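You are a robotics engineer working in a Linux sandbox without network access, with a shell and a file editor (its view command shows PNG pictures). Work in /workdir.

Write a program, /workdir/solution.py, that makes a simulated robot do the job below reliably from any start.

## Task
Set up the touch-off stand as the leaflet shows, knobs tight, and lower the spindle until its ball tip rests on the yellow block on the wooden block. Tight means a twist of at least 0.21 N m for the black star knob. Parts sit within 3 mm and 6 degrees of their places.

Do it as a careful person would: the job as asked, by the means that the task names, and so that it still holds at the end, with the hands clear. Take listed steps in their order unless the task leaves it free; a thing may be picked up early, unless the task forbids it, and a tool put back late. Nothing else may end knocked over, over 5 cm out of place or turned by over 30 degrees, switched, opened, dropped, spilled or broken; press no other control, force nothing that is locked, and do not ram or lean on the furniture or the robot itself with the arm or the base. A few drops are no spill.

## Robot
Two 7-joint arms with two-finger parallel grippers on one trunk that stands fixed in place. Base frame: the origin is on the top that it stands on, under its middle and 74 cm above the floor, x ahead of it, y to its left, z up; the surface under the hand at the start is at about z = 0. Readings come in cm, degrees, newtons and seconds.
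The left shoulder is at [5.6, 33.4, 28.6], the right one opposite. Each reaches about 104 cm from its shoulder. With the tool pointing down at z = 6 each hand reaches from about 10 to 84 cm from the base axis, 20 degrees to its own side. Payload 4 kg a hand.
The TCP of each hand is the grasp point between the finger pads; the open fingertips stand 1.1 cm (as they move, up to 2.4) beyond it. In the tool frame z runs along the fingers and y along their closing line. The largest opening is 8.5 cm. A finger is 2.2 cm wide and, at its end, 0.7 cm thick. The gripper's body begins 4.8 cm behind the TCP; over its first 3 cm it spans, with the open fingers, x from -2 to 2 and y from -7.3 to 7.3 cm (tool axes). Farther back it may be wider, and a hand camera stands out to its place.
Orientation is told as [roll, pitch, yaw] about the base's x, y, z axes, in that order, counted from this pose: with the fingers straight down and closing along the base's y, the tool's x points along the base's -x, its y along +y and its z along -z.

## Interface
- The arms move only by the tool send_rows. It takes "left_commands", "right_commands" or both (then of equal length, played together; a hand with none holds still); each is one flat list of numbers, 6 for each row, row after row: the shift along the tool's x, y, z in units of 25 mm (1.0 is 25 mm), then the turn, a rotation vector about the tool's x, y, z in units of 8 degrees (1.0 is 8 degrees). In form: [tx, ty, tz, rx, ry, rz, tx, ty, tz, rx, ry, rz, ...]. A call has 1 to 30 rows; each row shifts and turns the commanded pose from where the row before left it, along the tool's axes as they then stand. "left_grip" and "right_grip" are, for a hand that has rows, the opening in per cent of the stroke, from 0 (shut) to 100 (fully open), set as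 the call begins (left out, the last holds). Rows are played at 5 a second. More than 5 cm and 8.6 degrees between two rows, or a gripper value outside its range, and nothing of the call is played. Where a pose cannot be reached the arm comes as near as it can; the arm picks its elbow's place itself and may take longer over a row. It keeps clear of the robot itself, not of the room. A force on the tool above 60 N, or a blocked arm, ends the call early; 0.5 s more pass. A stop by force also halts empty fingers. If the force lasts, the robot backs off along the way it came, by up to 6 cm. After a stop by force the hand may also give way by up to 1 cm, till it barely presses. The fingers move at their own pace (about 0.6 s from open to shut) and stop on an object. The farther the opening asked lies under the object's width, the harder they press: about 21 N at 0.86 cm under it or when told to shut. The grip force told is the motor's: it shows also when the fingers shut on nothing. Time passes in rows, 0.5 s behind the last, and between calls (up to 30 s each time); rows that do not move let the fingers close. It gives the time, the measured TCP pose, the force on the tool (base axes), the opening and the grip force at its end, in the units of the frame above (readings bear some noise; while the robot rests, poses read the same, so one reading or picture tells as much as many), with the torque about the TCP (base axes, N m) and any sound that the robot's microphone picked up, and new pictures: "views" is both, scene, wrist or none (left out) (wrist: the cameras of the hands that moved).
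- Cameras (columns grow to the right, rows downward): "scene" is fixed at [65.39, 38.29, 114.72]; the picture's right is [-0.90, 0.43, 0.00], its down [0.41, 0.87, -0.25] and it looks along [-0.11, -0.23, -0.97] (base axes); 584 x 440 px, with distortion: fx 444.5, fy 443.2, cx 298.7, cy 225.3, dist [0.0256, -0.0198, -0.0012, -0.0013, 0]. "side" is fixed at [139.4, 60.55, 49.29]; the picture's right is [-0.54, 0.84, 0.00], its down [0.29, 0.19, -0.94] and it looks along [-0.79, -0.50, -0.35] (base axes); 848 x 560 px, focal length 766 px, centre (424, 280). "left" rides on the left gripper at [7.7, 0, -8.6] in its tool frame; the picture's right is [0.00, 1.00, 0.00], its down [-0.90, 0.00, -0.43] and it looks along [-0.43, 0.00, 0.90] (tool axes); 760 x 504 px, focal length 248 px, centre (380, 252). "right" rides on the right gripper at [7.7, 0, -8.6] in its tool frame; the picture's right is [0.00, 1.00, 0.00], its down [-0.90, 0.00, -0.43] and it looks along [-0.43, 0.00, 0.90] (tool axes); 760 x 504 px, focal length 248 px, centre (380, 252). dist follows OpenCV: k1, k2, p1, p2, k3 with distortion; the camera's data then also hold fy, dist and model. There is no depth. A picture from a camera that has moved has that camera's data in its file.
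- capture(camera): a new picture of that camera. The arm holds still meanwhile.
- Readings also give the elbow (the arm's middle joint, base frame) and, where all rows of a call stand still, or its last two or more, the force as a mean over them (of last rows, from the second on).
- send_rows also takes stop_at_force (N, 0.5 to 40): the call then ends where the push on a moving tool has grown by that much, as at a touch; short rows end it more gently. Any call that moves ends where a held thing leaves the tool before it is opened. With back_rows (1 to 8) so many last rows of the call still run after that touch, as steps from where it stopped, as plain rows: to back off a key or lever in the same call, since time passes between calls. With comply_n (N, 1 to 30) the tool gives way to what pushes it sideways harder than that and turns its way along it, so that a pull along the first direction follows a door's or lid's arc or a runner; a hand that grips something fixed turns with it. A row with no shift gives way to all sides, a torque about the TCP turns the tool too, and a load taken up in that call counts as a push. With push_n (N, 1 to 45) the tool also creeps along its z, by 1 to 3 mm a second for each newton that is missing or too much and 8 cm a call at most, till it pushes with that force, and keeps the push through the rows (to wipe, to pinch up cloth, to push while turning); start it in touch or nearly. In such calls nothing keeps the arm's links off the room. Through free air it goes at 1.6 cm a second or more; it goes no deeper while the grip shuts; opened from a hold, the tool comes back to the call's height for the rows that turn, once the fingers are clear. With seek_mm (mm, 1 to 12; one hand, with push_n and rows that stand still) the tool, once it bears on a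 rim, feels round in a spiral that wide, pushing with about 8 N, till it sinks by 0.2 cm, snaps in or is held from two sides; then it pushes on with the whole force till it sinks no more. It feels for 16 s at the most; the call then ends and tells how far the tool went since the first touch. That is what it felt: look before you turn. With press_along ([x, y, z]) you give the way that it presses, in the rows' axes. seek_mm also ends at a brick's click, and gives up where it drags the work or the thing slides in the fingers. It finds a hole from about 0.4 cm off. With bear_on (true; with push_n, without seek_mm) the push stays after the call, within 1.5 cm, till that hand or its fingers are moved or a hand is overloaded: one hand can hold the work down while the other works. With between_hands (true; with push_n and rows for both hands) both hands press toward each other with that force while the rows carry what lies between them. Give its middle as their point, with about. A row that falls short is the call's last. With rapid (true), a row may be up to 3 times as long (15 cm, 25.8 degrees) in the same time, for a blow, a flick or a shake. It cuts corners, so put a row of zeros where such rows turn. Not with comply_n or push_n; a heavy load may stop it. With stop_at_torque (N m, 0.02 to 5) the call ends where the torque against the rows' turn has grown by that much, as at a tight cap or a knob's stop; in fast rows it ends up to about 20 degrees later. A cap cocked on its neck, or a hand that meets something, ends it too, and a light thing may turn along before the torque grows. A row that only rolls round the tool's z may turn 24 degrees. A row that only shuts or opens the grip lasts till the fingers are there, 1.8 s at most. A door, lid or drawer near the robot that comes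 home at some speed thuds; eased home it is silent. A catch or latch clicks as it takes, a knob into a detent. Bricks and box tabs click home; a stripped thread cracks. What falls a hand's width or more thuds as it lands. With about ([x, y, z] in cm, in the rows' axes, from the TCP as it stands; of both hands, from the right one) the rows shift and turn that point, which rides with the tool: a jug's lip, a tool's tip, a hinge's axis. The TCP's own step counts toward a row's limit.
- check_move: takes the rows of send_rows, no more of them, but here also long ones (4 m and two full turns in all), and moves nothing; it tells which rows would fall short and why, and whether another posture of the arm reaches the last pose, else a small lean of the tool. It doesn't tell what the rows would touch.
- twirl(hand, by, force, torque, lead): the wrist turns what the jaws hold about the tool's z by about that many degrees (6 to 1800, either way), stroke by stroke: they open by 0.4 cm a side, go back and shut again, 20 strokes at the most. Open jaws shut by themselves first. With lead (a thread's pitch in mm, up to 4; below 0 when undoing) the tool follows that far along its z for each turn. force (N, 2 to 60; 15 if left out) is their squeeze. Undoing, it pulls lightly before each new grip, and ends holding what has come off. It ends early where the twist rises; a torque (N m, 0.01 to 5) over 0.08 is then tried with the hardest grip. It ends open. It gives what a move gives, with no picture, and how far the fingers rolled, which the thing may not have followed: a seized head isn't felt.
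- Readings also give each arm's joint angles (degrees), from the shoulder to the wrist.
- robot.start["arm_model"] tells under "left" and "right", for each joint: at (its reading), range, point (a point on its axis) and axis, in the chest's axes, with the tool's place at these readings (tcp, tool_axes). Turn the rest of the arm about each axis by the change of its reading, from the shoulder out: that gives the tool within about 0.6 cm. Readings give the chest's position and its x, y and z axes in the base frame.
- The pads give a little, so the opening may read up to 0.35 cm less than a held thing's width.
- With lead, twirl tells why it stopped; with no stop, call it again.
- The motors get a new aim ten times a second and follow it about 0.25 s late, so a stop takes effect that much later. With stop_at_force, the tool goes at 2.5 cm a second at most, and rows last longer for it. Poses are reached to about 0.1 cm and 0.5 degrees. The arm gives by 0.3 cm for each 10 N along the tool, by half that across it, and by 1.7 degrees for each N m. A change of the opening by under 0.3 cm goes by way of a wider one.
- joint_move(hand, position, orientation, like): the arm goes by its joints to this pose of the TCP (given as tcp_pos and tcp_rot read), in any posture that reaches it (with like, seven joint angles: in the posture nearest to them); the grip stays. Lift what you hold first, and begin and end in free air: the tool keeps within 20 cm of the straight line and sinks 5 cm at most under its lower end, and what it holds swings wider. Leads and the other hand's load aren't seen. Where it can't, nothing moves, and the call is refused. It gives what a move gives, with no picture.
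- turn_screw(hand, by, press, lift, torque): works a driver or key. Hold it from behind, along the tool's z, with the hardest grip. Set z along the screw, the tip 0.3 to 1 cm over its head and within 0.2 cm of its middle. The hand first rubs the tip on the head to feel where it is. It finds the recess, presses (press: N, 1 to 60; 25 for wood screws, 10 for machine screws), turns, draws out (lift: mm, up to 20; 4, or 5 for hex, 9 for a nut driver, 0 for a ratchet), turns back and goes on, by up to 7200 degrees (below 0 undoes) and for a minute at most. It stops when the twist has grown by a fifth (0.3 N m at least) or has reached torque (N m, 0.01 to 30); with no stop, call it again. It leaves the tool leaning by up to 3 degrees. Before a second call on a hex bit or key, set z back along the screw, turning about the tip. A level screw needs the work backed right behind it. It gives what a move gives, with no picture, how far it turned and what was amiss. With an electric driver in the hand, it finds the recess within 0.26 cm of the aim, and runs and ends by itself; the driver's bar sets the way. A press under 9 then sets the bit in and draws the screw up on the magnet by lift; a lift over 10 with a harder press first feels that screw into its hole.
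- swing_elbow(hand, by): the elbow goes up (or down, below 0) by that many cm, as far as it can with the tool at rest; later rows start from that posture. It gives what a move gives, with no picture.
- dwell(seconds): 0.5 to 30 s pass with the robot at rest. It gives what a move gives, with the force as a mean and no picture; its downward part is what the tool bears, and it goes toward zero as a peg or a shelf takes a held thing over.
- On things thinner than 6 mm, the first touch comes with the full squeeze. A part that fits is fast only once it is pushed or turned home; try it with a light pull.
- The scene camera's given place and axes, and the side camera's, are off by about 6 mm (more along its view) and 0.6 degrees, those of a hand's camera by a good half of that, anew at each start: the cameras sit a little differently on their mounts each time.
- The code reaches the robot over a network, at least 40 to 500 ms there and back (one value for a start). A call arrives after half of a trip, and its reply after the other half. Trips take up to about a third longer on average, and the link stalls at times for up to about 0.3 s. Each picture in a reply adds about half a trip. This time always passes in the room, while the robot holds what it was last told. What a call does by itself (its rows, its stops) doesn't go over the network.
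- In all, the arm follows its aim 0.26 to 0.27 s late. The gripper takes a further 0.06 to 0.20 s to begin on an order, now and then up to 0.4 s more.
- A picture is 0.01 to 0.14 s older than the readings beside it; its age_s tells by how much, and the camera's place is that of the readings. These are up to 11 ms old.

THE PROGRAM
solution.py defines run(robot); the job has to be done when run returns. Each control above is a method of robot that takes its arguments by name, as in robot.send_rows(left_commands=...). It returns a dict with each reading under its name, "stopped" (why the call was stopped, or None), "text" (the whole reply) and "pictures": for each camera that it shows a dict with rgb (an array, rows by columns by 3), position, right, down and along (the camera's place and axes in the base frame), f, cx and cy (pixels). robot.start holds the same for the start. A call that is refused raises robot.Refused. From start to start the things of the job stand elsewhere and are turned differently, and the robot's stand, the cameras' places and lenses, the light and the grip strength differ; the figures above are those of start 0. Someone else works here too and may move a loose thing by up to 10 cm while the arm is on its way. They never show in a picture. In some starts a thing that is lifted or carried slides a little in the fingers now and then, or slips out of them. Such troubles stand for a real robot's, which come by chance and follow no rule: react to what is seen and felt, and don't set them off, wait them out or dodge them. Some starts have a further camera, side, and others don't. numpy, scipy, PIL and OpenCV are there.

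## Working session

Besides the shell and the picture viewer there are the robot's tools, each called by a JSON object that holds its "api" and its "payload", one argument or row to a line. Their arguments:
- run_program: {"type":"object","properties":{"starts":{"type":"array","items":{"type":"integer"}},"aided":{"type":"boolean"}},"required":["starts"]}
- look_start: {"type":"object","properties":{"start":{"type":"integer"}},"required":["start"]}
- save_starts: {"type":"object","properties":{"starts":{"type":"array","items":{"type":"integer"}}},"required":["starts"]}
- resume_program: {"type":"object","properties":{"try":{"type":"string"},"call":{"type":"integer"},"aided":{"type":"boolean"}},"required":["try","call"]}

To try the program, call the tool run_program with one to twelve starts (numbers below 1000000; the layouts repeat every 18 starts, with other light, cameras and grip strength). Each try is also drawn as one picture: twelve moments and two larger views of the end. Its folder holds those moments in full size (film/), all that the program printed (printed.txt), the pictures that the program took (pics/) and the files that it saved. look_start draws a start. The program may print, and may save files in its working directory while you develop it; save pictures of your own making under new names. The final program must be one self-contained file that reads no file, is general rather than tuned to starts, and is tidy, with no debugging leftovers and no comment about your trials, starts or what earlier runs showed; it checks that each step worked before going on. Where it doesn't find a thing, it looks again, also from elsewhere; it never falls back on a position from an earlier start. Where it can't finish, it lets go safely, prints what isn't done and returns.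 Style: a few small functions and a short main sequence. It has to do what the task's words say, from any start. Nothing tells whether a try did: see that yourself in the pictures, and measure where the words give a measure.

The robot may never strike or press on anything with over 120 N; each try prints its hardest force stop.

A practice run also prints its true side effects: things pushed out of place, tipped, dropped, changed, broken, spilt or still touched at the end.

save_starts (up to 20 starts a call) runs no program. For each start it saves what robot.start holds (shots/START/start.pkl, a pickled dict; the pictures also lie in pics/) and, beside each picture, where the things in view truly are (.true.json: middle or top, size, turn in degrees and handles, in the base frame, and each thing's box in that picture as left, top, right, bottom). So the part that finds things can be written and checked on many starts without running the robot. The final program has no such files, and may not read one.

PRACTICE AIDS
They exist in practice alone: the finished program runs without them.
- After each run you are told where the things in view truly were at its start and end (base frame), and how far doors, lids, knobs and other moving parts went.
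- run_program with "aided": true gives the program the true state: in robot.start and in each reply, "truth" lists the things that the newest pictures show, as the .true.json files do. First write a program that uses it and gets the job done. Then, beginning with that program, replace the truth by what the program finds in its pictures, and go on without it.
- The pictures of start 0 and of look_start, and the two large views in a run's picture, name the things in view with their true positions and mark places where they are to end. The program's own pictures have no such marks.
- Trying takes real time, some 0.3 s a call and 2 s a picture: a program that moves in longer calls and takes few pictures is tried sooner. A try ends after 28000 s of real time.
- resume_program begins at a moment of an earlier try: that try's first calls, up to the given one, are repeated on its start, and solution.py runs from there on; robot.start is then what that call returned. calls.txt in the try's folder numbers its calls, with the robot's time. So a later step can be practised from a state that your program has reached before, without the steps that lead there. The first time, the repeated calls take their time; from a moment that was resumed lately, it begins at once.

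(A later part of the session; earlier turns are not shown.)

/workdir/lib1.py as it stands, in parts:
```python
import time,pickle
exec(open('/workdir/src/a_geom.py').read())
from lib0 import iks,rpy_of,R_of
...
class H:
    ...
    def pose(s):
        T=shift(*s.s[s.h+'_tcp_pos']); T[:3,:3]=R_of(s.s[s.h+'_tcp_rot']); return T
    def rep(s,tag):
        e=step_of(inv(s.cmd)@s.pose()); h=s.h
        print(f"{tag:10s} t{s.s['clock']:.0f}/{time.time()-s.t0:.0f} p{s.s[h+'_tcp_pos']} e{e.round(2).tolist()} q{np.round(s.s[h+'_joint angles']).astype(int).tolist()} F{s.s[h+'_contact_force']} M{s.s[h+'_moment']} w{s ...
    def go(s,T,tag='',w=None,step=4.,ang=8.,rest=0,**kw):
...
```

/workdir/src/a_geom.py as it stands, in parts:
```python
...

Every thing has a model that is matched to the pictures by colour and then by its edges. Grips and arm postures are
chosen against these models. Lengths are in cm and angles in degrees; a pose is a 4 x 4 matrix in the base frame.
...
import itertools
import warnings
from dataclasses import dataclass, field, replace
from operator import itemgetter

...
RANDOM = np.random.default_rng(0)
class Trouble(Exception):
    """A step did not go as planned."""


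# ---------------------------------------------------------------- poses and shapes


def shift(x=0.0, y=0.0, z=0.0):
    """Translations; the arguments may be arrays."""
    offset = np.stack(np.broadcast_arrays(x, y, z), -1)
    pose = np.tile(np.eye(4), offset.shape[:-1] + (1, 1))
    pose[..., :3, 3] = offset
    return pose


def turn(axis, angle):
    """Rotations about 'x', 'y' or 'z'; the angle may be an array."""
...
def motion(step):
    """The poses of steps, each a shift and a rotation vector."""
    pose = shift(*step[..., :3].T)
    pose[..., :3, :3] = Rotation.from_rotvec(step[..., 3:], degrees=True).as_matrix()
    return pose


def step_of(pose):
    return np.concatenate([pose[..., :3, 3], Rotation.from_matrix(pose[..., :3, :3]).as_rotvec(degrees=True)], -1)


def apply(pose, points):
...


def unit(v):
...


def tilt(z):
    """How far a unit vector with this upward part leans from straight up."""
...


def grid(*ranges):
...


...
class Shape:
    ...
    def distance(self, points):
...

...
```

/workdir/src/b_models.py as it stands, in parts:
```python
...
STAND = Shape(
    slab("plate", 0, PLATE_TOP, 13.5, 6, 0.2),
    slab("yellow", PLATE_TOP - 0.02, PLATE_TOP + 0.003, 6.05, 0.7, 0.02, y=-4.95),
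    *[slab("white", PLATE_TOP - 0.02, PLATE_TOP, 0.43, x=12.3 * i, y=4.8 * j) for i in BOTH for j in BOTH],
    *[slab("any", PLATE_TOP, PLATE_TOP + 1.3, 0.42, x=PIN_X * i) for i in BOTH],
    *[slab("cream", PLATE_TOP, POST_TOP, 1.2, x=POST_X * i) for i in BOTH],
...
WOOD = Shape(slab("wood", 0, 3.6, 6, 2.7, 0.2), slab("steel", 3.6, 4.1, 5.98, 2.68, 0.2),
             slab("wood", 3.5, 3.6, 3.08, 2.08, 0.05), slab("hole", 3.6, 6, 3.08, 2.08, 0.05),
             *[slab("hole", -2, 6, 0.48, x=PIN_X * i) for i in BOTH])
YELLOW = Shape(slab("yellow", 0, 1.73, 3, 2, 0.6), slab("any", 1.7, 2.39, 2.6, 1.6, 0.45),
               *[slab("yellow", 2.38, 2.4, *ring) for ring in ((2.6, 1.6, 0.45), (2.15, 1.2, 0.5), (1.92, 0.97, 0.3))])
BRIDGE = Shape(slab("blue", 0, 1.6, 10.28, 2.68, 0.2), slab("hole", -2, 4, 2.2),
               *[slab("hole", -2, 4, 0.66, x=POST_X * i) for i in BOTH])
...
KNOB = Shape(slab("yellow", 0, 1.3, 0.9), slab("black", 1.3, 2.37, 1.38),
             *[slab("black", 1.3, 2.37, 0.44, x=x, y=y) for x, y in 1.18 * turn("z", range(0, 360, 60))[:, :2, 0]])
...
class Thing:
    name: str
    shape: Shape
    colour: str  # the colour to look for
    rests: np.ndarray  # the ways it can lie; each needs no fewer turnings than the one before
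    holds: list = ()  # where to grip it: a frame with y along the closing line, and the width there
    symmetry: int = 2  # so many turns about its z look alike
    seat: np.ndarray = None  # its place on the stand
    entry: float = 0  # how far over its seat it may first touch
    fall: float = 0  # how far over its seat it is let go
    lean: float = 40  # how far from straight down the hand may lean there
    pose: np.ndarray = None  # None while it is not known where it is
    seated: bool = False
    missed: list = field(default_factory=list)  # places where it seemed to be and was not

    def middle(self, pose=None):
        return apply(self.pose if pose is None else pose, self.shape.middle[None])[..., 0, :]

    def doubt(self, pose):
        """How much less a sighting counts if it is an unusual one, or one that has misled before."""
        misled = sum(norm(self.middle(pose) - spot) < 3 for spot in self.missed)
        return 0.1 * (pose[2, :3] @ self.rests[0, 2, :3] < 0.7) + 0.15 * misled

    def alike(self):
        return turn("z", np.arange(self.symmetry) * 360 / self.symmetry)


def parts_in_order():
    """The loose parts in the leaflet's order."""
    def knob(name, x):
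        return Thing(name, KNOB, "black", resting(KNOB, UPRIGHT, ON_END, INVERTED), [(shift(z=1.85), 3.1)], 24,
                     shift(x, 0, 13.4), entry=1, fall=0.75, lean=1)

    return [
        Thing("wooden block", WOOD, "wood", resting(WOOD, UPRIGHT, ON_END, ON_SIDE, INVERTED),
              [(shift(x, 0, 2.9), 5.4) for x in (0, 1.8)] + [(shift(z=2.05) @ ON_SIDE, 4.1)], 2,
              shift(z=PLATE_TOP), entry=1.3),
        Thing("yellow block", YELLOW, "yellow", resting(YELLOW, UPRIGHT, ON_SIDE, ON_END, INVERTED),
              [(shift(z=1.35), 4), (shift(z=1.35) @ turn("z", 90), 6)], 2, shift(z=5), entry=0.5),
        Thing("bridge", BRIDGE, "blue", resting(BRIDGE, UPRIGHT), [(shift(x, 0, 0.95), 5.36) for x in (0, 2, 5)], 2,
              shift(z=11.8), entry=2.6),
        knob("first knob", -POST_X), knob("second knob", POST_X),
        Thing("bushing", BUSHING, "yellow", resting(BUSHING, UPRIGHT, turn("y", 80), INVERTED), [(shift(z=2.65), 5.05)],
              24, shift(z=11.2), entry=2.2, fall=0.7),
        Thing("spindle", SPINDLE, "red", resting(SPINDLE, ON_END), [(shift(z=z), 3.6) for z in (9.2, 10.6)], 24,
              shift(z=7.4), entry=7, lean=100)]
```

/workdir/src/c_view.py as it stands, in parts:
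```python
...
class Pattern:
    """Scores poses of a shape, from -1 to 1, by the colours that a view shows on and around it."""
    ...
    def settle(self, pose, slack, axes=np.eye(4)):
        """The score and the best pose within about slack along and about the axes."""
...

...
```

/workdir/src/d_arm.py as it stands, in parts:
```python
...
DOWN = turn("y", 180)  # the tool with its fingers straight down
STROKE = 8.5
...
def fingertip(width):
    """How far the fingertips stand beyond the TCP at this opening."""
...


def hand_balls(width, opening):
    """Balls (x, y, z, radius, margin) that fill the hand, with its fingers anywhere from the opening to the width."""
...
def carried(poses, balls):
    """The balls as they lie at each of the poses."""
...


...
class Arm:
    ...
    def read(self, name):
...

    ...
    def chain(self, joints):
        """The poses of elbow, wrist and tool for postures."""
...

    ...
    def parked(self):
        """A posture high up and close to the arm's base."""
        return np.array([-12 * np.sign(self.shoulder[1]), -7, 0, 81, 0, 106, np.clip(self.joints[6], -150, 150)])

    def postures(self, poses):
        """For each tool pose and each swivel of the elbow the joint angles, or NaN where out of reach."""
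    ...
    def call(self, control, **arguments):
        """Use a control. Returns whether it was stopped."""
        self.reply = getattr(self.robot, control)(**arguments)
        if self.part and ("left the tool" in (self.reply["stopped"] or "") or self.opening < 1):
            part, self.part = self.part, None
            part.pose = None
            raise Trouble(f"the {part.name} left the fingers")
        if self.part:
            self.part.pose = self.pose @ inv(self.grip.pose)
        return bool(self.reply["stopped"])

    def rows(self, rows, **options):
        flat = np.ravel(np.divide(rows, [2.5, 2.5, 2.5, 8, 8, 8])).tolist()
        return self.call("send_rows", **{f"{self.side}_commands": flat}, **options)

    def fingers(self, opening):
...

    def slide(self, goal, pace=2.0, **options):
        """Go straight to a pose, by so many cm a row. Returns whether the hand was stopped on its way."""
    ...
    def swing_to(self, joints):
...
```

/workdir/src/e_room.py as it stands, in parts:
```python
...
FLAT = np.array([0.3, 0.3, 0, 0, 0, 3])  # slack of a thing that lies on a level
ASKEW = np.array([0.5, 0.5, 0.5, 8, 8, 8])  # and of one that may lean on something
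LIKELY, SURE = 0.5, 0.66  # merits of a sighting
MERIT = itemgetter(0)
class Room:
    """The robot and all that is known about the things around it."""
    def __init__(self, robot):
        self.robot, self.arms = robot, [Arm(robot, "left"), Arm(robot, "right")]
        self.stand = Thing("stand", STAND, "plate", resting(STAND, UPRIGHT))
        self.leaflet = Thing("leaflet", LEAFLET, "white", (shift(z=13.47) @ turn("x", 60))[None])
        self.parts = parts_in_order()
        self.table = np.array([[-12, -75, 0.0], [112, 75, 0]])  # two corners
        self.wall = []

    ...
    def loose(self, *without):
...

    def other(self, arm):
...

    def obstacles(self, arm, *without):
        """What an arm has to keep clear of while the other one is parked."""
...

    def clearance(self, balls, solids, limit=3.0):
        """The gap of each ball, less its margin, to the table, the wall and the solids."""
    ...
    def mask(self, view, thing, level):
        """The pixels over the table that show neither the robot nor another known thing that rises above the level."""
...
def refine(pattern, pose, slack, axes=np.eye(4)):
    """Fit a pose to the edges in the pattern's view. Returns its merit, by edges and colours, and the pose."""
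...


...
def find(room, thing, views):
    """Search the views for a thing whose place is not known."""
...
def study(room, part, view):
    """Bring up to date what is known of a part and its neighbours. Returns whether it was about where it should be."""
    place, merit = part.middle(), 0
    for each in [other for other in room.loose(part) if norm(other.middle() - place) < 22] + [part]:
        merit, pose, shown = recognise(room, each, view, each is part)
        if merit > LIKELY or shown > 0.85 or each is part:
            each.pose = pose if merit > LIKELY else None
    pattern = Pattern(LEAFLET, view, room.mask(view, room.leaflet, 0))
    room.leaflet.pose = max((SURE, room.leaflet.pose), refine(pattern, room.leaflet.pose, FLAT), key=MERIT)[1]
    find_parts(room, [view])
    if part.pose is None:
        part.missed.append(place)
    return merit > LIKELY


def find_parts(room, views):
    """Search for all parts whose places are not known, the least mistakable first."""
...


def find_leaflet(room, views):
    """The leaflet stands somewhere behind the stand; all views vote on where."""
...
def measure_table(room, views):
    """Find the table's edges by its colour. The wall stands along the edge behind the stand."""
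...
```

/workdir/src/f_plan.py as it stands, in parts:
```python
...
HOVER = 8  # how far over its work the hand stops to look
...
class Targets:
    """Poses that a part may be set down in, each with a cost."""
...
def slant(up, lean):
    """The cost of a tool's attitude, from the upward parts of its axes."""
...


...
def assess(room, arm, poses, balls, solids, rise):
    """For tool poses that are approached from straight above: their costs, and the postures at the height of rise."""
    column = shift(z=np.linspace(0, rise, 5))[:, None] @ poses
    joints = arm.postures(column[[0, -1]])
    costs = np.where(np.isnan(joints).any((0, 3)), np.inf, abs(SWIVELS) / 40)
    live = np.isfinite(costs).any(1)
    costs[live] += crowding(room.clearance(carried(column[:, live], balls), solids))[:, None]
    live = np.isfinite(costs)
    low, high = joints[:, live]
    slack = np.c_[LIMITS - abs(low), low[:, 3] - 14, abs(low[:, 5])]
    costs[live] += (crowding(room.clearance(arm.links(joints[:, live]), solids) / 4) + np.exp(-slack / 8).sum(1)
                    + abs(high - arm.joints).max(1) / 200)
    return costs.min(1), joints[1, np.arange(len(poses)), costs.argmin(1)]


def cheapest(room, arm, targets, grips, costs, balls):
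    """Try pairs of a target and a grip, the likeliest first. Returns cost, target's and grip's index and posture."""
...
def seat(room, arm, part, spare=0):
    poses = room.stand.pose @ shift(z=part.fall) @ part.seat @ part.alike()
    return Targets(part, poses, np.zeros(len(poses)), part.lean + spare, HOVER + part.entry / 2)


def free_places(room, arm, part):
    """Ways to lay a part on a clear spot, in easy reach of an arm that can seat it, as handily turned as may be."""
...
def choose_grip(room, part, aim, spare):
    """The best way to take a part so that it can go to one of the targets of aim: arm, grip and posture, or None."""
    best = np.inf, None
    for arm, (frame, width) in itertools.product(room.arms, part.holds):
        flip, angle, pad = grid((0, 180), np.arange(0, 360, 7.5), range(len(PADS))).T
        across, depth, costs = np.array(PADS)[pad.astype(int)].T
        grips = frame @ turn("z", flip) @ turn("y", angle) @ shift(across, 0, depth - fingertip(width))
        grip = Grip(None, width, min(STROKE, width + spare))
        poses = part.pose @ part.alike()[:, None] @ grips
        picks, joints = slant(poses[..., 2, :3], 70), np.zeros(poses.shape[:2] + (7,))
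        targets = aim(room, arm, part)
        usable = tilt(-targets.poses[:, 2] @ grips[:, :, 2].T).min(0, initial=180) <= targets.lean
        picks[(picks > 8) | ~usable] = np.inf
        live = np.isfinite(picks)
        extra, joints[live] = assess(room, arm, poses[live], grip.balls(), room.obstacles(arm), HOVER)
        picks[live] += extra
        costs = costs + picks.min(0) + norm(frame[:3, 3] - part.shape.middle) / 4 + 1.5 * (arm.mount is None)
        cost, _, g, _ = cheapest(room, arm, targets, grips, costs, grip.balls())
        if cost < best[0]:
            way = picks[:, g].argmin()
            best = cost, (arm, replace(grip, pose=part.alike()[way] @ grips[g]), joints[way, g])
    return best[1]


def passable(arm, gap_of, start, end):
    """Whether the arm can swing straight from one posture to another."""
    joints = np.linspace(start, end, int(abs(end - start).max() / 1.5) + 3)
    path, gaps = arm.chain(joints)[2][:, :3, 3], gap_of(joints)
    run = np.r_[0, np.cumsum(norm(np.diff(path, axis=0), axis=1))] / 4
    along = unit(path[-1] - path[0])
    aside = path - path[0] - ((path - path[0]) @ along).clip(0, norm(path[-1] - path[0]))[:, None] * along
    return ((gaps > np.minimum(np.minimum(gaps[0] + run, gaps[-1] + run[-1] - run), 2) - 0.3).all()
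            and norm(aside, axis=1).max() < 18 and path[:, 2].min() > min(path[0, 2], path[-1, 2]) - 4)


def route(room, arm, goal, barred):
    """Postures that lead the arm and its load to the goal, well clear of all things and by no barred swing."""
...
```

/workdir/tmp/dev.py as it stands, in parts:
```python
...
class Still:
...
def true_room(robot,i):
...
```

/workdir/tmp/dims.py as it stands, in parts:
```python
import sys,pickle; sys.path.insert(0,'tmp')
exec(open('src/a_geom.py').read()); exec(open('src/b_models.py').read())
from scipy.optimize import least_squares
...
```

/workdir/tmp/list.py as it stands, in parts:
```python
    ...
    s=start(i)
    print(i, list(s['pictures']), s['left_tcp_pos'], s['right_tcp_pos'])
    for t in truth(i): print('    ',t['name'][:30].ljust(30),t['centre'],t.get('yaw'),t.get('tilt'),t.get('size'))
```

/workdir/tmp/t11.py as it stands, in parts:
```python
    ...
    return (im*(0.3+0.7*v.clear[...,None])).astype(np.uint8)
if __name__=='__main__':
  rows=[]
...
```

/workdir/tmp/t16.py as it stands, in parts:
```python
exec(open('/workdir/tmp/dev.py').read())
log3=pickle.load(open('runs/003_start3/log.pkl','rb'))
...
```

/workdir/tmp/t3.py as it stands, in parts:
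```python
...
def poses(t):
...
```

```bash
cd /workdir; python3 - <<'E'
import re
def sub(f,a,b):
    s=open(f).read(); assert s.count(a)==1,(f,a,s.count(a)); open(f,'w').write(s.replace(a,b))
sub('src/a_geom.py','import warnings\n','import warnings\nfrom contextlib import contextmanager\n')
sub('src/a_geom.py','''    """A step did not go as planned."""
''','''    """A step did not go as planned."""


class Refusal(Trouble):
    """The robot would not make a move."""
''')
sub('src/b_models.py','for x in (0, 2, 5)]','for x in (0, 2)]')
sub('src/b_models.py','''    def alike(self):
        return turn("z", np.arange(self.symmetry) * 360 / self.symmetry)
''','''    def alike(self):
        return turn("z", np.arange(self.symmetry) * 360 / self.symmetry)

    def nearest(self, pose, wanted):
        """Of the poses that look like this one, the nearest to the wanted one."""
        return min(pose @ self.alike(), key=lambda each: norm((each - wanted)[:3, :3]))
''')
sub('src/d_arm.py','-7, 0, 81, 0, 106,','-10, 0, 55, 0, 108,')
sub('src/d_arm.py','''        self.reply = getattr(self.robot, control)(**arguments)
''','''        try:
            self.reply = getattr(self.robot, control)(**arguments)
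        except self.robot.Refused as refusal:
            raise Refusal(f"the {self.side} arm could not move: {refusal}") from refusal
''')
sub('src/f_plan.py','''            way = picks[:, g].argmin()
            best = cost, (arm, replace(grip, pose=part.alike()[way] @ grips[g]), joints[way, g])
''','''            best = cost, (arm, replace(grip, pose=grips[g]), joints[picks[:, g].argmin(), g])
''')
E
cat > src/g_move.py <<'E'
# ---------------------------------------------------------------- moving about and looking


def swing_arm(room, arm, goal):
    """Take an arm to a posture, by another way if the robot refuses one."""
    barred = []
    while len(barred) < 6 and len(way := route(room, arm, goal, barred)):
        try:
            for posture in way:
                arm.swing_to(posture)
            return
        except Refusal:
            barred.append((arm.joints, posture))
    raise Trouble(f"the {arm.side} arm finds no way")


def park(room, arm):
    if norm((arm.pose - arm.chain(arm.parked())[2])[:3, 3]) > 5:
        swing_arm(room, arm, arm.parked())


def travel(room, arm, goal):
    park(room, room.other(arm))
    swing_arm(room, arm, goal)


@contextmanager
def dip(arm, opening):
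    """However the work under the hand ends, the hand comes straight back up, open unless it holds a part."""
    height = arm.pose[2, 3]
    try:
        yield
    finally:
        if not arm.part:
            arm.fingers(opening)
        arm.slide(shift(z=height - arm.pose[2, 3]) @ arm.pose, stop_at_force=15)


def descend(arm, goal, stages, force):
    """Go down to a pose by stages (height over it, cm a row). Returns whether the hand met something."""
    return any(arm.slide(shift(z=height) @ goal, pace, stop_at_force=force) for height, pace in stages)


def look(room, arms, point, height, yaws=range(0, 360, 30)):
    """A view of a point from about that far above it, by whichever of the arms gets there best."""
    x, y, yaw = grid((0, -7, 7), (0, -7, 7), yaws).T
    targets = Targets(None, shift(*point) @ shift(x, y) @ turn("z", yaw), np.hypot(x, y) / 7 + RANDOM.random(len(x)), rise=0)
    tools = turn("y", np.arange(120, 241, 15)) @ shift(z=-height)
    plans = [(*cheapest(room, arm, targets, tools, 0, hand_balls(STROKE, STROKE)), arm) for arm in arms]
    cost, _, _, joints, arm = min(plans, key=itemgetter(0))
    if cost == np.inf:
        raise Trouble("a place is out of sight")
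    travel(room, arm, joints)
    arm.fingers(STROKE)
    return room.view(arm.side)


def calibrate(room, arm):
    """Measure the stand and the mount of a hand's camera together, from three looks. Returns these views."""
    x, y, _ = room.stand.pose[:3, 3] - arm.shoulder
    yaws = np.degrees(np.arctan2(y, x)) + 180 - np.copysign(90, arm.joints[6]) * np.array([1, 0, -1])
    views = [look(room, [arm], room.stand.pose[:3, 3], 22, (yaw - 15, yaw, yaw + 15)) for yaw in yaws]
    pose = Pattern(STAND, views[0], views[0].clear).settle(room.stand.pose, FLAT * 2)[1]
    pose, mount, share = fit(STAND, pose, views, FLAT * 2, mount_slack=[0.3] * 3 + [0.5] * 3, reach=0.8)
    if share < LIKELY:
        raise Trouble(f"the {arm.side} camera does not show the stand clearly")
    room.stand.pose, arm.mount = pose, mount
    for view in views:
        view.pose = view.pose @ mount
    return views


def find_stand(room, pictures):
    """Find stand, leaflet and table in new pictures, or in the given ones. Returns the views."""
    views = [room.view(camera, pictures.get(camera)) for camera in room.cameras]
    find(room, room.stand, views)
    if room.stand.pose is not None:
        find_leaflet(room, views)
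    if room.leaflet.pose is None:
        for arm in room.arms:
            arm.slide(shift(z=7) @ arm.pose, stop_at_force=8)
        raise Trouble("the stand and its leaflet are not in sight")
    measure_table(room, views)
    return views


def search(room, part):
    """Look for a part from more and more places."""
    find_parts(room, [room.view(camera) for camera in room.cameras])
    spots = grid(*[np.linspace(low + 12, high - 12, int((high - low) / 28) + 1) for low, high in room.table.T[:2]], [0])
    spots = [*part.missed[-1:], room.stand.pose[:3, 3], *sorted(spots, key=lambda spot: norm(spot - room.stand.pose[:3, 3]))]
    for spot in spots:
        if part.pose is None:
            with suppress(Trouble):
                find_parts(room, [look(room, room.arms, spot * [1, 1, 0], 24)])
    if part.pose is None:
        raise Trouble(f"the {part.name} is nowhere in sight")


E
cat > src/h_work.py <<'E'
# ---------------------------------------------------------------- handling the parts

PITCH_MM, TWIST = 1.25, 0.3  # of the studs' thread; what the knobs are tightened to, in N m


def pick(room, arm, part, grip, posture):
    """Go over a part, look at it closely, and lift it."""
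    roomy = room.clearance(carried(arm.chain(posture)[2], hand_balls(STROKE, STROKE)), room.obstacles(arm)).min() > 0.5
    travel(room, arm, posture)
    arm.fingers(STROKE if roomy else grip.opening)
    if not study(room, part, room.view(arm.side)):
        raise Trouble(f"the {part.name} is not where it seemed to be")
    goal = part.nearest(part.pose, arm.pose @ inv(grip.pose)) @ grip.pose
    off = step_of(inv(arm.pose) @ shift(z=HOVER) @ goal)
    cost, _ = assess(room, arm, goal[None], grip.balls(), room.obstacles(arm), HOVER)
    if norm(off[:3]) > 2.5 or norm(off[3:]) > 15 or cost[0] == np.inf:
        raise Trouble(f"the {part.name} needs another grip")
    with dip(arm, grip.opening):
        arm.fingers(grip.opening)
        if descend(arm, goal, [(HOVER, 1), (1.5, 0.5), (0.6, 0.25), (0, 0.15)], 8):
            raise Trouble(f"the hand met something over the {part.name}")
        arm.fingers(0)
        if abs(arm.opening - grip.width) > 0.45:
            raise Trouble(f"the fingers missed the {part.name}")
        off = step_of(inv(goal) @ arm.pose) * [1, 0, 1, 0, 1, 0]
        arm.part, arm.grip = part, replace(grip, pose=grip.pose @ motion(off))


def gauge(room, arm):
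    """Measure how the held part has slid between the pads: most likely downward and about their closing line."""
    part, view = arm.part, room.view(arm.side)
    pattern = Pattern(part.shape, view, view.clear)
    axes = arm.pose @ turn("y", np.degrees(np.arctan2(arm.pose[2, 0], arm.pose[2, 2])))
    found = [(0.35, part.pose)]
    for aside, doubt in ((0, 0), (0.3, 0.07)):
        slack = np.array([aside, 0, 0.3, 0, 4, 0])
        for start in (part.pose, pattern.settle(part.pose, 2 * slack, axes)[1]):
            merit, pose = refine(pattern, start, slack, axes)
            found.append((merit - doubt, pose))
    part.pose = max(found, key=MERIT)[1]
    arm.grip = replace(arm.grip, pose=inv(part.pose) @ arm.pose)


def carry(room, arm, targets):
    """Carry the held part over the best of the targets. Returns that one, or None if none is in reach."""
    for _ in range(3):
        _, index, _, posture = cheapest(room, arm, targets, arm.grip.pose[None], 0, arm.grip.balls())
        if index is None:
            return None
        travel(room, arm, posture)
        gauge(room, arm)
        tool = targets.poses[index] @ arm.grip.pose
        cost, _ = assess(room, arm, tool[None], arm.grip.balls(), room.obstacles(arm), targets.rise)
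        if cost[0] + slant(tool[2, :3], targets.lean + 5) < np.inf:
            return targets.poses[index]


def lower(arm, goal, entry):
    """Lower the held part toward a pose. Returns how far over it the part came to bear, -inf if it never did."""
    stages = [(entry + 2, 0.8), (entry + 0.9, 0.3), (entry + 0.4, 0.15), (-0.9, 0.25)]
    return arm.part.pose[2, 3] - goal[2, 3] if descend(arm, goal @ arm.grip.pose, stages, 6) else -np.inf


def lay_down(room, arm):
    """Lay the held part on a clear spot of the table."""
    part = arm.part
    goal = carry(room, arm, free_places(room, arm, part))
    if goal is None:
        raise Trouble(f"there is no place for the {part.name}")
    with dip(arm, arm.grip.opening):
        if lower(arm, goal, 0.5) > 1:
            part.missed.append(part.middle(goal))
            raise Trouble(f"something lies under the {part.name}")
        arm.part = None


def tighten(arm):
    """Screw down the knob between the fingers; one that binds early is undone again."""
    turns = 0
    while turns < 8:
        stopped = arm.call("twirl", hand=arm.side, by=1080, lead=PITCH_MM, torque=TWIST, force=20)
        turns += arm.reply["fingers rolled"] / 360
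        if stopped and turns > 4 and "torque asked for" in arm.reply["stopped"]:
            return
        if stopped:
            arm.call("twirl", hand=arm.side, by=-min(1800, 360 * turns + 90), lead=-PITCH_MM, force=20)
            break
    raise Trouble("the knob did not screw down")


def insert(room, arm, goal):
    """Lower the held part into its seat, feel that it is home, and let go."""
    part = arm.part
    goal = shift(*RANDOM.normal(0, 0.1 * (part.jams > 1), 2)) @ goal
    if part.shape is KNOB:
        goal = shift(*(part.middle(goal) - part.middle())) @ part.pose
    with dip(arm, arm.grip.opening):
        height = lower(arm, goal, part.entry)
        if 0.25 < height < part.entry + 0.3 and part.shape in (WOOD, YELLOW, BRIDGE):
            arm.rows(np.zeros((3, 6)), push_n=8, seek_mm=4, press_along=(-arm.pose[2, :3]).tolist())
            height = part.pose[2, 3] - goal[2, 3]
        if not -0.9 < height < 0.25:
            part.jams += 1
            raise Trouble(f"the {part.name} did not come home")
        arm.part = None
        if part.shape is KNOB:
            tighten(arm)


def shows_seated(room, part, view):
    """Whether a view shows the part in its seat."""
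    goal = room.stand.pose @ part.seat
    pattern = Pattern(part.shape, view, room.mask(view, part, apply(goal, part.shape.points)[:, 2].max()))
    turns = (0, 15, 30, 45) if part.shape is KNOB else (0,)
    merit, pose = max((refine(pattern, goal @ turn("z", angle), ASKEW / 3) for angle in turns), key=MERIT)
    return merit > LIKELY and norm(part.middle(pose) - part.middle(goal)) < 0.3 and tilt(pose[2, 2]) < 4


def confirm(room, arm, part):
    """See that the part just let go is in its seat, with more looks if the first is not clear."""
    part.pose = room.stand.pose @ part.seat
    part.seated = (shows_seated(room, part, room.view(arm.side))
                   or any(shows_seated(room, part, look(room, [arm], part.middle(), 14)) for _ in range(2)))
    if not part.seated:
        study(room, part, room.view(arm.side))
        raise Trouble(f"the {part.name} is not in its seat")


def drag(room, bridge):
    """Draw the bridge nearer to an arm, with the shut fingertips in its hole."""
    arm = min(room.arms, key=lambda arm: norm(arm.shoulder - bridge.middle()))
    look_at = look(room, [arm], bridge.middle(), 14)
    if not study(room, bridge, look_at):
        raise Trouble("the bridge is not where it seemed to be")
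    balls, solids = hand_balls(0, 0), room.obstacles(arm, bridge)
    lean, across, back = grid(range(130, 181, 5), np.arange(-1, 1.1, 0.25), (0.5, 0.8, 1.1)).T
    tools = shift(across, 0, back) @ turn("y", np.r_[lean, ]) @ shift(z=-fingertip(0))
    targets = Targets(None, shift(*bridge.middle()[:2]) @ turn("z", range(0, 360, 15)), np.zeros(24))
    cost, t, g, posture = cheapest(room, arm, targets, tools, back, balls)
    if cost == np.inf:
        raise Trouble("the bridge is out of reach")
    start = targets.poses[t] @ tools[g]
    pulls = grid(range(-24, 25, 2), range(-24, 25, 2), [0])
    ways = shift(*np.moveaxis(np.linspace(0, pulls, 12), -1, 0))
    gaps = room.clearance(carried(ways @ shift(z=1.5) @ bridge.pose, bridge.shape.balls()), solids).min((0, 2))
    costs = (norm((bridge.middle() + pulls - arm.shoulder)[:, :2], axis=1) - 64).clip(0) + norm(pulls, axis=1) / 4
    costs += np.where(gaps > 0, 0, np.inf) + assess(room, arm, ways[-1] @ start, balls, solids, HOVER)[0]
    travel(room, arm, posture)
    with dip(arm, 0):
        arm.fingers(0)
        if descend(arm, start, [(HOVER, 1), (2, 0.5), (0, 0.25)], 6):
            raise Trouble("the fingers missed the bridge's hole")
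        arm.slide(shift(*pulls[costs.argmin()]) @ arm.pose, 0.6, stop_at_force=15)
        arm.slide(shift(*-unit(pulls[costs.argmin()]) / 2) @ arm.pose, 0.3)
        bridge.pose = shift(*(arm.pose - start)[:2, 3]) @ bridge.pose


def fetch(room, part, aims):
    """Pick a part up for the first of the aims that some grip allows. Returns whether there is such a grip."""
    for aim, spare in itertools.product(aims, (1.8, 0.9)):
        if plan := choose_grip(room, part, aim, spare):
            arm, grip, posture = plan
            pick(room, arm, part, grip, posture)
            return True
    return False


def make_reachable(room, part):
    """For a part that no grip suits: look closer, then draw it nearer or take a neighbour away."""
    if part.shape is BRIDGE and min(norm((arm.shoulder - part.middle())[:2]) for arm in room.arms) > 68:
        drag(room, part)
    elif study(room, part, look(room, room.arms, part.middle(), 14)) and not fetch(room, part, (seat, free_places)):
        points = apply(part.pose, part.shape.points)
        gaps = {other: other.shape.distance(apply(inv(other.pose), points)).min() for other in room.loose(part)}
        if not any(fetch(room, other, [free_places]) for other in sorted(gaps, key=gaps.get) if gaps[other] < 6):
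            raise Trouble(f"no grip suits the {part.name} as it lies")


def advance(room, part):
    """Take the next step toward seating a part."""
    arm = next((arm for arm in room.arms if arm.part), None)
    on_plate = [other for other in room.loose(part)
                if (abs(apply(inv(room.stand.pose) @ other.pose, other.shape.points))[:, :2] < [13, 5.5]).all(1).any()]
    if arm:
        goal = carry(room, arm, seat(room, arm, part, 5)) if arm.part is part and part.jams < 4 else None
        if goal is None:
            arm.part.jams = 0
            lay_down(room, arm)
        else:
            insert(room, arm, goal)
            confirm(room, arm, part)
    elif part.pose is None:
        search(room, part)
    elif not (any(fetch(room, other, [free_places]) for other in on_plate) or fetch(room, part, (seat, free_places))):
        make_reachable(room, part)


# ---------------------------------------------------------------- the job


def attempt(step, *arguments, tries=3):
    """Repeat a step until it works. Returns its result, or None."""
    for _ in range(tries):
        try:
            return step(*arguments)
        except Trouble as trouble:
            print(trouble)


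def take_stock(room):
    """Find the stand, measure it with both hands' cameras and find the parts. Returns whether that worked."""
    views = attempt(find_stand, room, room.robot.start["pictures"], tries=1) or attempt(find_stand, room, {})
    if views:
        find_parts(room, views[:2])
        for arm in sorted(room.arms, key=lambda arm: -norm(arm.shoulder - room.stand.middle())):
            views = (attempt(calibrate, room, arm, tries=2) or []) + views
        find_parts(room, views)
    return any(arm.mount is not None for arm in room.arms)


def install(room, part):
    for _ in range(24):
        attempt(advance, room, part, tries=1)
        if part.seated:
            return True
    return False


def withdraw(room):
    """Lay down whatever is still held and take both hands clear."""
    for arm in room.arms:
        if arm.part:
            attempt(lay_down, room, arm)
    for arm in room.arms:
        attempt(park, room, arm)


def run(robot):
    room = Room(robot)
    if take_stock(room):
        all(install(room, part) for part in room.parts)
    withdraw(room)
    undone = [part.name for part in room.parts if not part.seated]
    print("Not in place: " + ", ".join(undone) if undone else "The stand is set up and the spindle rests on the block.")
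E
python3 - <<'E'
def sub(f,a,b):
    s=open(f).read(); assert s.count(a)==1,(f,a,s.count(a)); open(f,'w').write(s.replace(a,b))
sub('/workdir/src/a_geom.py','import contextmanager','import contextmanager, suppress')
sub('/workdir/src/b_models.py','''    seated: bool = False
''','''    seated: bool = False
    jams: int = 0  # how often it has not come home in the present grip
''')
sub('/workdir/src/e_room.py','''        self.stand = Thing(''','''        self.cameras = [camera for camera in ("left", "right", "scene", "side") if camera in robot.start["pictures"]]
        self.stand = Thing(''')
sub('/workdir/src/d_arm.py','''            part.pose = None
''','''            part.missed.append(part.middle())
            part.pose = None
''')
E
```

```text
(no output)
```

```bash
cd /workdir; python3 - <<'E'
def sub(f,a,b):
    s=open(f).read(); assert s.count(a)==1,(f,a,s.count(a)); open(f,'w').write(s.replace(a,b))
sub('src/d_arm.py','''            part.missed.append(part.middle())
            part.pose = None
''','''            part.lose()
''')
sub('src/b_models.py','''    missed: list =''','''    last: np.ndarray = None  # where it was when it was lost
    missed: list =''')
sub('src/b_models.py','''    def doubt(self, pose):''','''    def lose(self):
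        self.last, self.pose = self.middle(), None

    def doubt(self, pose):''')
sub('src/e_room.py','''        if merit > LIKELY or shown > 0.85 or each is part:
            each.pose = pose if merit > LIKELY else None
''','''        if merit > LIKELY:
            each.pose = pose
        elif shown > 0.85 or each is part:
            each.lose()
''')
sub('src/g_move.py','''    spots = [*part.missed[-1:], room.stand.pose[:3, 3], *sorted(spots, key=lambda spot: norm(spot - room.stand.pose[:3, 3]))]
    for spot in spots:
''','''    first = room.stand.middle() if part.last is None else part.last
    for spot in [first, *sorted(spots, key=lambda spot: norm(spot - first))]:
''')
s=open('src/h_work.py').read()
a=s.index('    look_at = look('); b=s.index('    targets = Targets(None, shift(*bridge')
s=s[:a]+'''    if not study(room, bridge, look(room, [arm], bridge.middle(), 14)):
        raise Trouble("the bridge is not where it seemed to be")
    balls, solids = hand_balls(0, 0), room.obstacles(arm, bridge)
    lean, across = grid(range(-50, 51, 5), (-0.5, 0, 0.5)).T
    tools = shift(across, 0, 0.4 + 1.15 * abs(np.sin(np.radians(lean)))) @ turn("y", lean) @ DOWN @ shift(z=-fingertip(0))
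'''+s[b:]
s=s.replace('targets, tools, back, balls)','targets, tools, 0, balls)')
open('src/h_work.py','w').write(s)
E
cat > tmp/mock.py <<'E'
exec(open('/workdir/tmp/dev.py').read())
import copy
VERBOSE='-v' in sys.argv
class Mock:
    class Refused(Exception): pass
    def __init__(s,i):
        s.start=start(i); s.world=true_room(Still(i),i); s.clock=0; s.hops=0; s.pics=0; s.turns=0; s.gap=9
        s.q={a.side:a.joints for a in s.world.arms}; s.T={a.side:a.pose for a in s.world.arms}; s.w={'left':8.5,'right':8.5}; s.held={}
        s.A={a.side:a for a in s.world.arms}
    def reply(s,stopped=None,**k):
        r=dict(stopped=stopped,**k)
        for h,a in s.A.items():
            r[h+'_tcp_pos']=s.T[h][:3,3]; r[h+'_joint angles']=s.q[h]*a.signs; r[h+'_grip_width']=s.w[h]
            with warnings.catch_warnings(action='ignore'): r[h+'_tcp_rot']=Rotation.from_matrix((s.T[h]@DOWN)[:3,:3]).as_euler('xyz',degrees=True)
        return r
    def place(s,h,T):
        s.T[h]=T
        if h in s.held: p,rel=s.held[h]; p.pose=T@rel
    def joint_move(s,hand,position,orientation,like):
        q=np.array(like)*s.A[hand].signs; dt=abs(q-s.q[hand]).max()/20+.9; s.clock+=dt; s.hops+=1
        s.q[hand]=q; s.place(hand,s.A[hand].chain(q)[2])
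        if VERBOSE: print('      hop',hand,q.round().astype(int),s.T[hand][:3,3].round(),'%.0fs'%dt)
        return s.reply()
    def twirl(s,hand,by,**k):
        s.held.pop(hand,None); s.w[hand]=4.4; s.turns+=1; s.clock+=88
        return s.reply(None if s.turns%2 else 'the torque asked for',**{'fingers rolled':by})
    def send_rows(s,stop_at_force=None,**k):
        h='left' if 'left_commands' in k else 'right'; rows=np.reshape(k[h+'_commands'],(-1,6))*[2.5,2.5,2.5,8,8,8]
        assert len(rows)<=30 and norm(rows[:,:3],axis=1).max()<5 and norm(rows[:,3:],axis=1).max()<8.6
        s.clock+=.7+max(len(rows)*.2,norm(rows[:,:3],axis=1).sum()/2.5*bool(stop_at_force))
        if h+'_grip' in k:
            s.w[h]=k[h+'_grip']*.085
            if s.w[h]>0: s.held.pop(h,None)
            else:
                for p in s.world.parts:
                    if p.shape.distance(apply(inv(p.pose)@s.T[h],np.array([[0,y,1.6] for y in(-2,-1,0,1,2,2.5)]))).min()<.3:
                        y=apply(inv(s.T[h])@p.pose,p.shape.points)[:,1]; s.w[h]=np.ptp(y); s.held[h]=p,inv(s.T[h])@p.pose
        if not rows.any(): return s.reply()
        for row in rows:
            T=s.T[h]@motion(row); qs=s.A[h].postures(T); ok=~np.isnan(qs).any(1)
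            if not ok.any(): print('      SHORT',h,T[:3,3],s.q[h]); return s.reply()
            s.q[h]=qs[ok][abs(qs[ok]-s.q[h]).max(1).argmin()]; down=T[2,3]<s.T[h][2,3]; s.place(h,T)
            if h in s.held and down:
                p=s.held[h][0]; S=s.world.stand.pose@p.seat; low=apply(p.pose,p.shape.points)[:,2].min()
                floor=S[2,3]+p.fall if norm((p.pose-S)[:2,3])<.3 and p.pose[2,2]>.99 else 0
                if low<floor: s.place(h,shift(z=floor-low)@T); return s.reply('force')
            b=s.world.parts[2]
            if s.w[h]==0:
                tip=(T@shift(z=fingertip(0)))[:3,3]; d=tip[:2]-b.middle()[:2]
                if tip[2]<1.7 and 1<norm(d)<2.2: b.pose=shift(*(d-unit(d)))@b.pose
        return s.reply()
def view(room,camera,picture=None): room.robot.pics+=picture is None
Room.view=view
def study(room,part,view):
    t=room.robot.world.parts[room.parts.index(part)]; near=norm(t.middle()-part.middle())<3; part.pose=t.pose.copy(); return near
def find_parts(room,views):
    for p,t in zip(room.parts,room.robot.world.parts):
        if p.pose is None: p.pose=t.pose.copy()
def gauge(room,arm): room.robot.pics+=1
def shows_seated(room,part,view):
    t=room.robot.world.parts[room.parts.index(part)]; return norm((t.pose-room.stand.pose@part.seat)[:3,3])<1
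def find_stand(room,pictures):
    w=room.robot.world; room.stand.pose,room.leaflet.pose,room.table,room.wall=w.stand.pose,w.leaflet.pose,w.table,w.wall; return [None]*3
def calibrate(room,arm):
    x, y, _ = room.stand.pose[:3, 3] - arm.shoulder
    yaws = np.degrees(np.arctan2(y, x)) + 180 - np.copysign(90, arm.joints[6]) * np.array([1, 0, -1])
    views = [look(room, [arm], room.stand.pose[:3, 3], 22, (yaw - 15, yaw, yaw + 15)) for yaw in yaws]
    arm.mount=np.eye(4); return views
def traced(name):
    f=globals()[name]
    def g(room,*a):
        if name=='pick': T=a[0].chain(a[3])[2]; print(f"    pick {a[1].name} {a[0].side} tilt {tilt(-T[2,2]):.0f} t={room.robot.clock:.0f}")
        elif name=='insert': print(f"    insert tilt {tilt(-a[0].pose[2,2]):.0f}",a[0].joints.round().astype(int))
        else: print('   ',name)
        r=f(room,*a)
        if name=='drag': print('     ->',a[0].middle())
        return r
    globals()[name]=g
for n in ('lay_down','drag','make_reachable','search')+('pick','insert')*(VERBOSE or '-p' in sys.argv): traced(n)
if __name__=='__main__':
  for i in [int(a) for a in sys.argv[1:] if a[0]!='-']:
    m=Mock(i); t0=time.process_time(); print('start',i); run(m); print(f'  clock {m.clock:.0f} hops {m.hops} pics {m.pics} cpu {time.process_time()-t0:.0f}',flush=True)
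E
export OMP_NUM_THREADS=1 OPENBLAS_NUM_THREADS=1; timeout 500 python3 tmp/mock.py -v 3
```

```text
start 3
      hop right [  12  -10    0   55    0  108 -132] [ 34. -27.  65.] 6s
      hop left [-27  56   0  35 -15  88  87] [62. -4. 21.] 3s
      hop left [-35  38   0  71  -6  56  21] [57. -5. 21.] 4s
      hop left [-27  56   0  35 -15  88 -93] [62. -4. 21.] 7s
      hop left [-12 -10   0  55   0 108 -93] [34. 27. 65.] 4s
      hop right [ 23  42   0  61   0  77 -90] [ 60. -10.  22.] 4s
      hop right [ 23  42   0  61   0  77 -15] [ 60. -10.  22.] 5s
      hop right [23 42  0 61  0 77 75] [ 60. -10.  22.] 5s
    pick wooden block right tilt 7 t=44
      hop right [  0  30   0 105   1  38  -5] [ 54. -33.  12.] 5s
the right arm finds no way
the right arm finds no way
the right arm finds no way
the right arm finds no way
the right arm finds no way
the right arm finds no way
the right arm finds no way
the right arm finds no way
the right arm finds no way
the right arm finds no way
the right arm finds no way
the right arm finds no way
the right arm finds no way
the right arm finds no way
the right arm finds no way
the right arm finds no way
the right arm finds no way
the right arm finds no way
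the right arm finds no way
the right arm finds no way
the right arm finds no way
the right arm finds no way
the right arm finds no way
    lay_down
      hop right [ -5  20   0 125   9  30 -42] [ 42. -34.  12.] 3s
      hop right [ 12 -10   0  55   0 108 -42] [ 34. -27.  65.] 5s
Not in place: wooden block, yellow block, bridge, first knob, second knob, bushing, spindle
  clock 83 hops 11 pics 8 cpu 109
```

```bash
cd /workdir; cat > tmp/sub.py <<'E'
def sub(f,a,b):
    f='/workdir/src/'+f; s=open(f).read(); assert s.count(a)==1,(f,a,s.count(a)); open(f,'w').write(s.replace(a,b))
E
python3 - <<'E'
exec(open('tmp/sub.py').read())
sub('f_plan.py','np.linspace(0, rise, 5)','np.linspace(0, rise, int(rise / 2) + 1)')
sub('f_plan.py','HOVER + part.entry / 2)','max(HOVER, POST_TOP + 6.5 - part.seat[2, 3]))')
sub('f_plan.py','''    run = np.r_[0, np.cumsum(norm(np.diff(path, axis=0), axis=1))] / 4
''','''    run = np.r_[0, np.cumsum(norm(np.diff(path[:, :2], axis=0), axis=1))] / 4
''')
E
export OMP_NUM_THREADS=1 OPENBLAS_NUM_THREADS=1; timeout 500 python3 tmp/mock.py -v 3
```

```text
start 3
      hop right [  12  -10    0   55    0  108 -132] [ 34. -27.  65.] 6s
      hop left [-27  56   0  35 -15  88  87] [62. -4. 21.] 3s
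      hop left [-35  38   0  71  -6  56  21] [57. -5. 21.] 4s
      hop left [-27  56   0  35 -15  88 -93] [62. -4. 21.] 7s
      hop left [-12 -10   0  55   0 108 -93] [34. 27. 65.] 4s
      hop right [ 23  42   0  61   0  77 -90] [ 60. -10.  22.] 4s
      hop right [ 23  42   0  61   0  77 -15] [ 60. -10.  22.] 5s
      hop right [23 42  0 61  0 77 75] [ 60. -10.  22.] 5s
    pick wooden block right tilt 7 t=44
      hop right [  0  30   0 105   1  38  -5] [ 54. -33.  12.] 5s
      hop right [25 37  0 71 -3 66 26] [ 60. -10.  22.] 3s
    insert tilt 7 [25 37  0 71 -3 66 26]
    pick yellow block right tilt 0 t=86
      hop right [35 48  0 70  0 62 49] [54.  1. 11.] 2s
      hop right [23 42  0 62  0 76 23] [ 60. -10.  21.] 2s
    insert tilt 0 [23 42  0 62  0 76 23]
    pick bridge right tilt 8 t=121
      hop right [35 26 -1 87 -7 58 -5] [51. -7. 24.] 2s
      hop right [ 51  25   0 119  -8  41 -40] [29. -9. 10.] 3s
      hop right [31 40  0 70 -1 75  2] [52. -5. 19.] 3s
      hop right [22 49  0 48  3 91 22] [ 60. -10.  22.] 2s
    insert tilt 8 [22 49  0 48  3 91 22]
    pick first knob right tilt 0 t=160
      hop right [33 58  2 45  1 83 31] [58.  3. 13.] 1s
      hop right [30 63  0 38  0 79 33] [65.  1. 11.] 1s
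      hop right [27 30  0 77  0 73 -3] [ 51. -10.  25.] 3s
    insert tilt 0 [27 30  0 77  0 73 -3]
    pick second knob right tilt 52 t=369
      hop right [ 24  77   0  28 -24  24  30] [95.  0. 11.] 3s
    lay_down
      hop right [ 30  13  -1 120 -73 -24  20] [49.  4. 31.] 5s
      hop right [ 39  41   0 132 -72 -50   9] [24. 11. 11.] 2s
    pick second knob right tilt 0 t=407
      hop right [ 63  25  13 104 -38  -6 -14] [22. 33. 30.] 3s
      hop right [ 68  36   0  96   0  48 -37] [24. 12. 11.] 4s
      hop right [ 41  34  -3  64  -1  81 -53] [49.  1. 28.] 3s
      hop right [ 20  59   0  20   0 101 -70] [ 69. -10.  25.] 3s
    insert tilt 0 [ 20  59   0  20   0 101 -70]
    pick bushing right tilt 0 t=623
      hop right [ 10  41   0  84   0  55 -16] [ 59. -24.  12.] 4s
      hop right [17 38  1 67  0 72 -1] [ 61. -15.  23.] 2s
      hop right [23 42  0 59  0 80  8] [ 60. -10.  23.] 1s
    insert tilt 0 [23 42  0 59  0 80  8]
    pick spindle right tilt 7 t=658
      hop right [17 47  0 42 -2 88 14] [ 67. -15.  27.] 2s
      hop right [11 69  0 24  2 94 15] [ 71. -19.  11.] 2s
      hop right [  5  50   0  43  27  92 -38] [ 66. -14.  26.] 4s
      hop right [  -9   52    0   85   78   90 -137] [ 60. -11.  28.] 6s
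    insert tilt 83 [  -9   52    0   85   78   90 -137]
      hop right [  12  -10    0   55    0  108 -137] [ 34. -27.  65.] 5s
The stand is set up and the spindle rests on the block.
  clock 707 hops 34 pics 29 cpu 20
```

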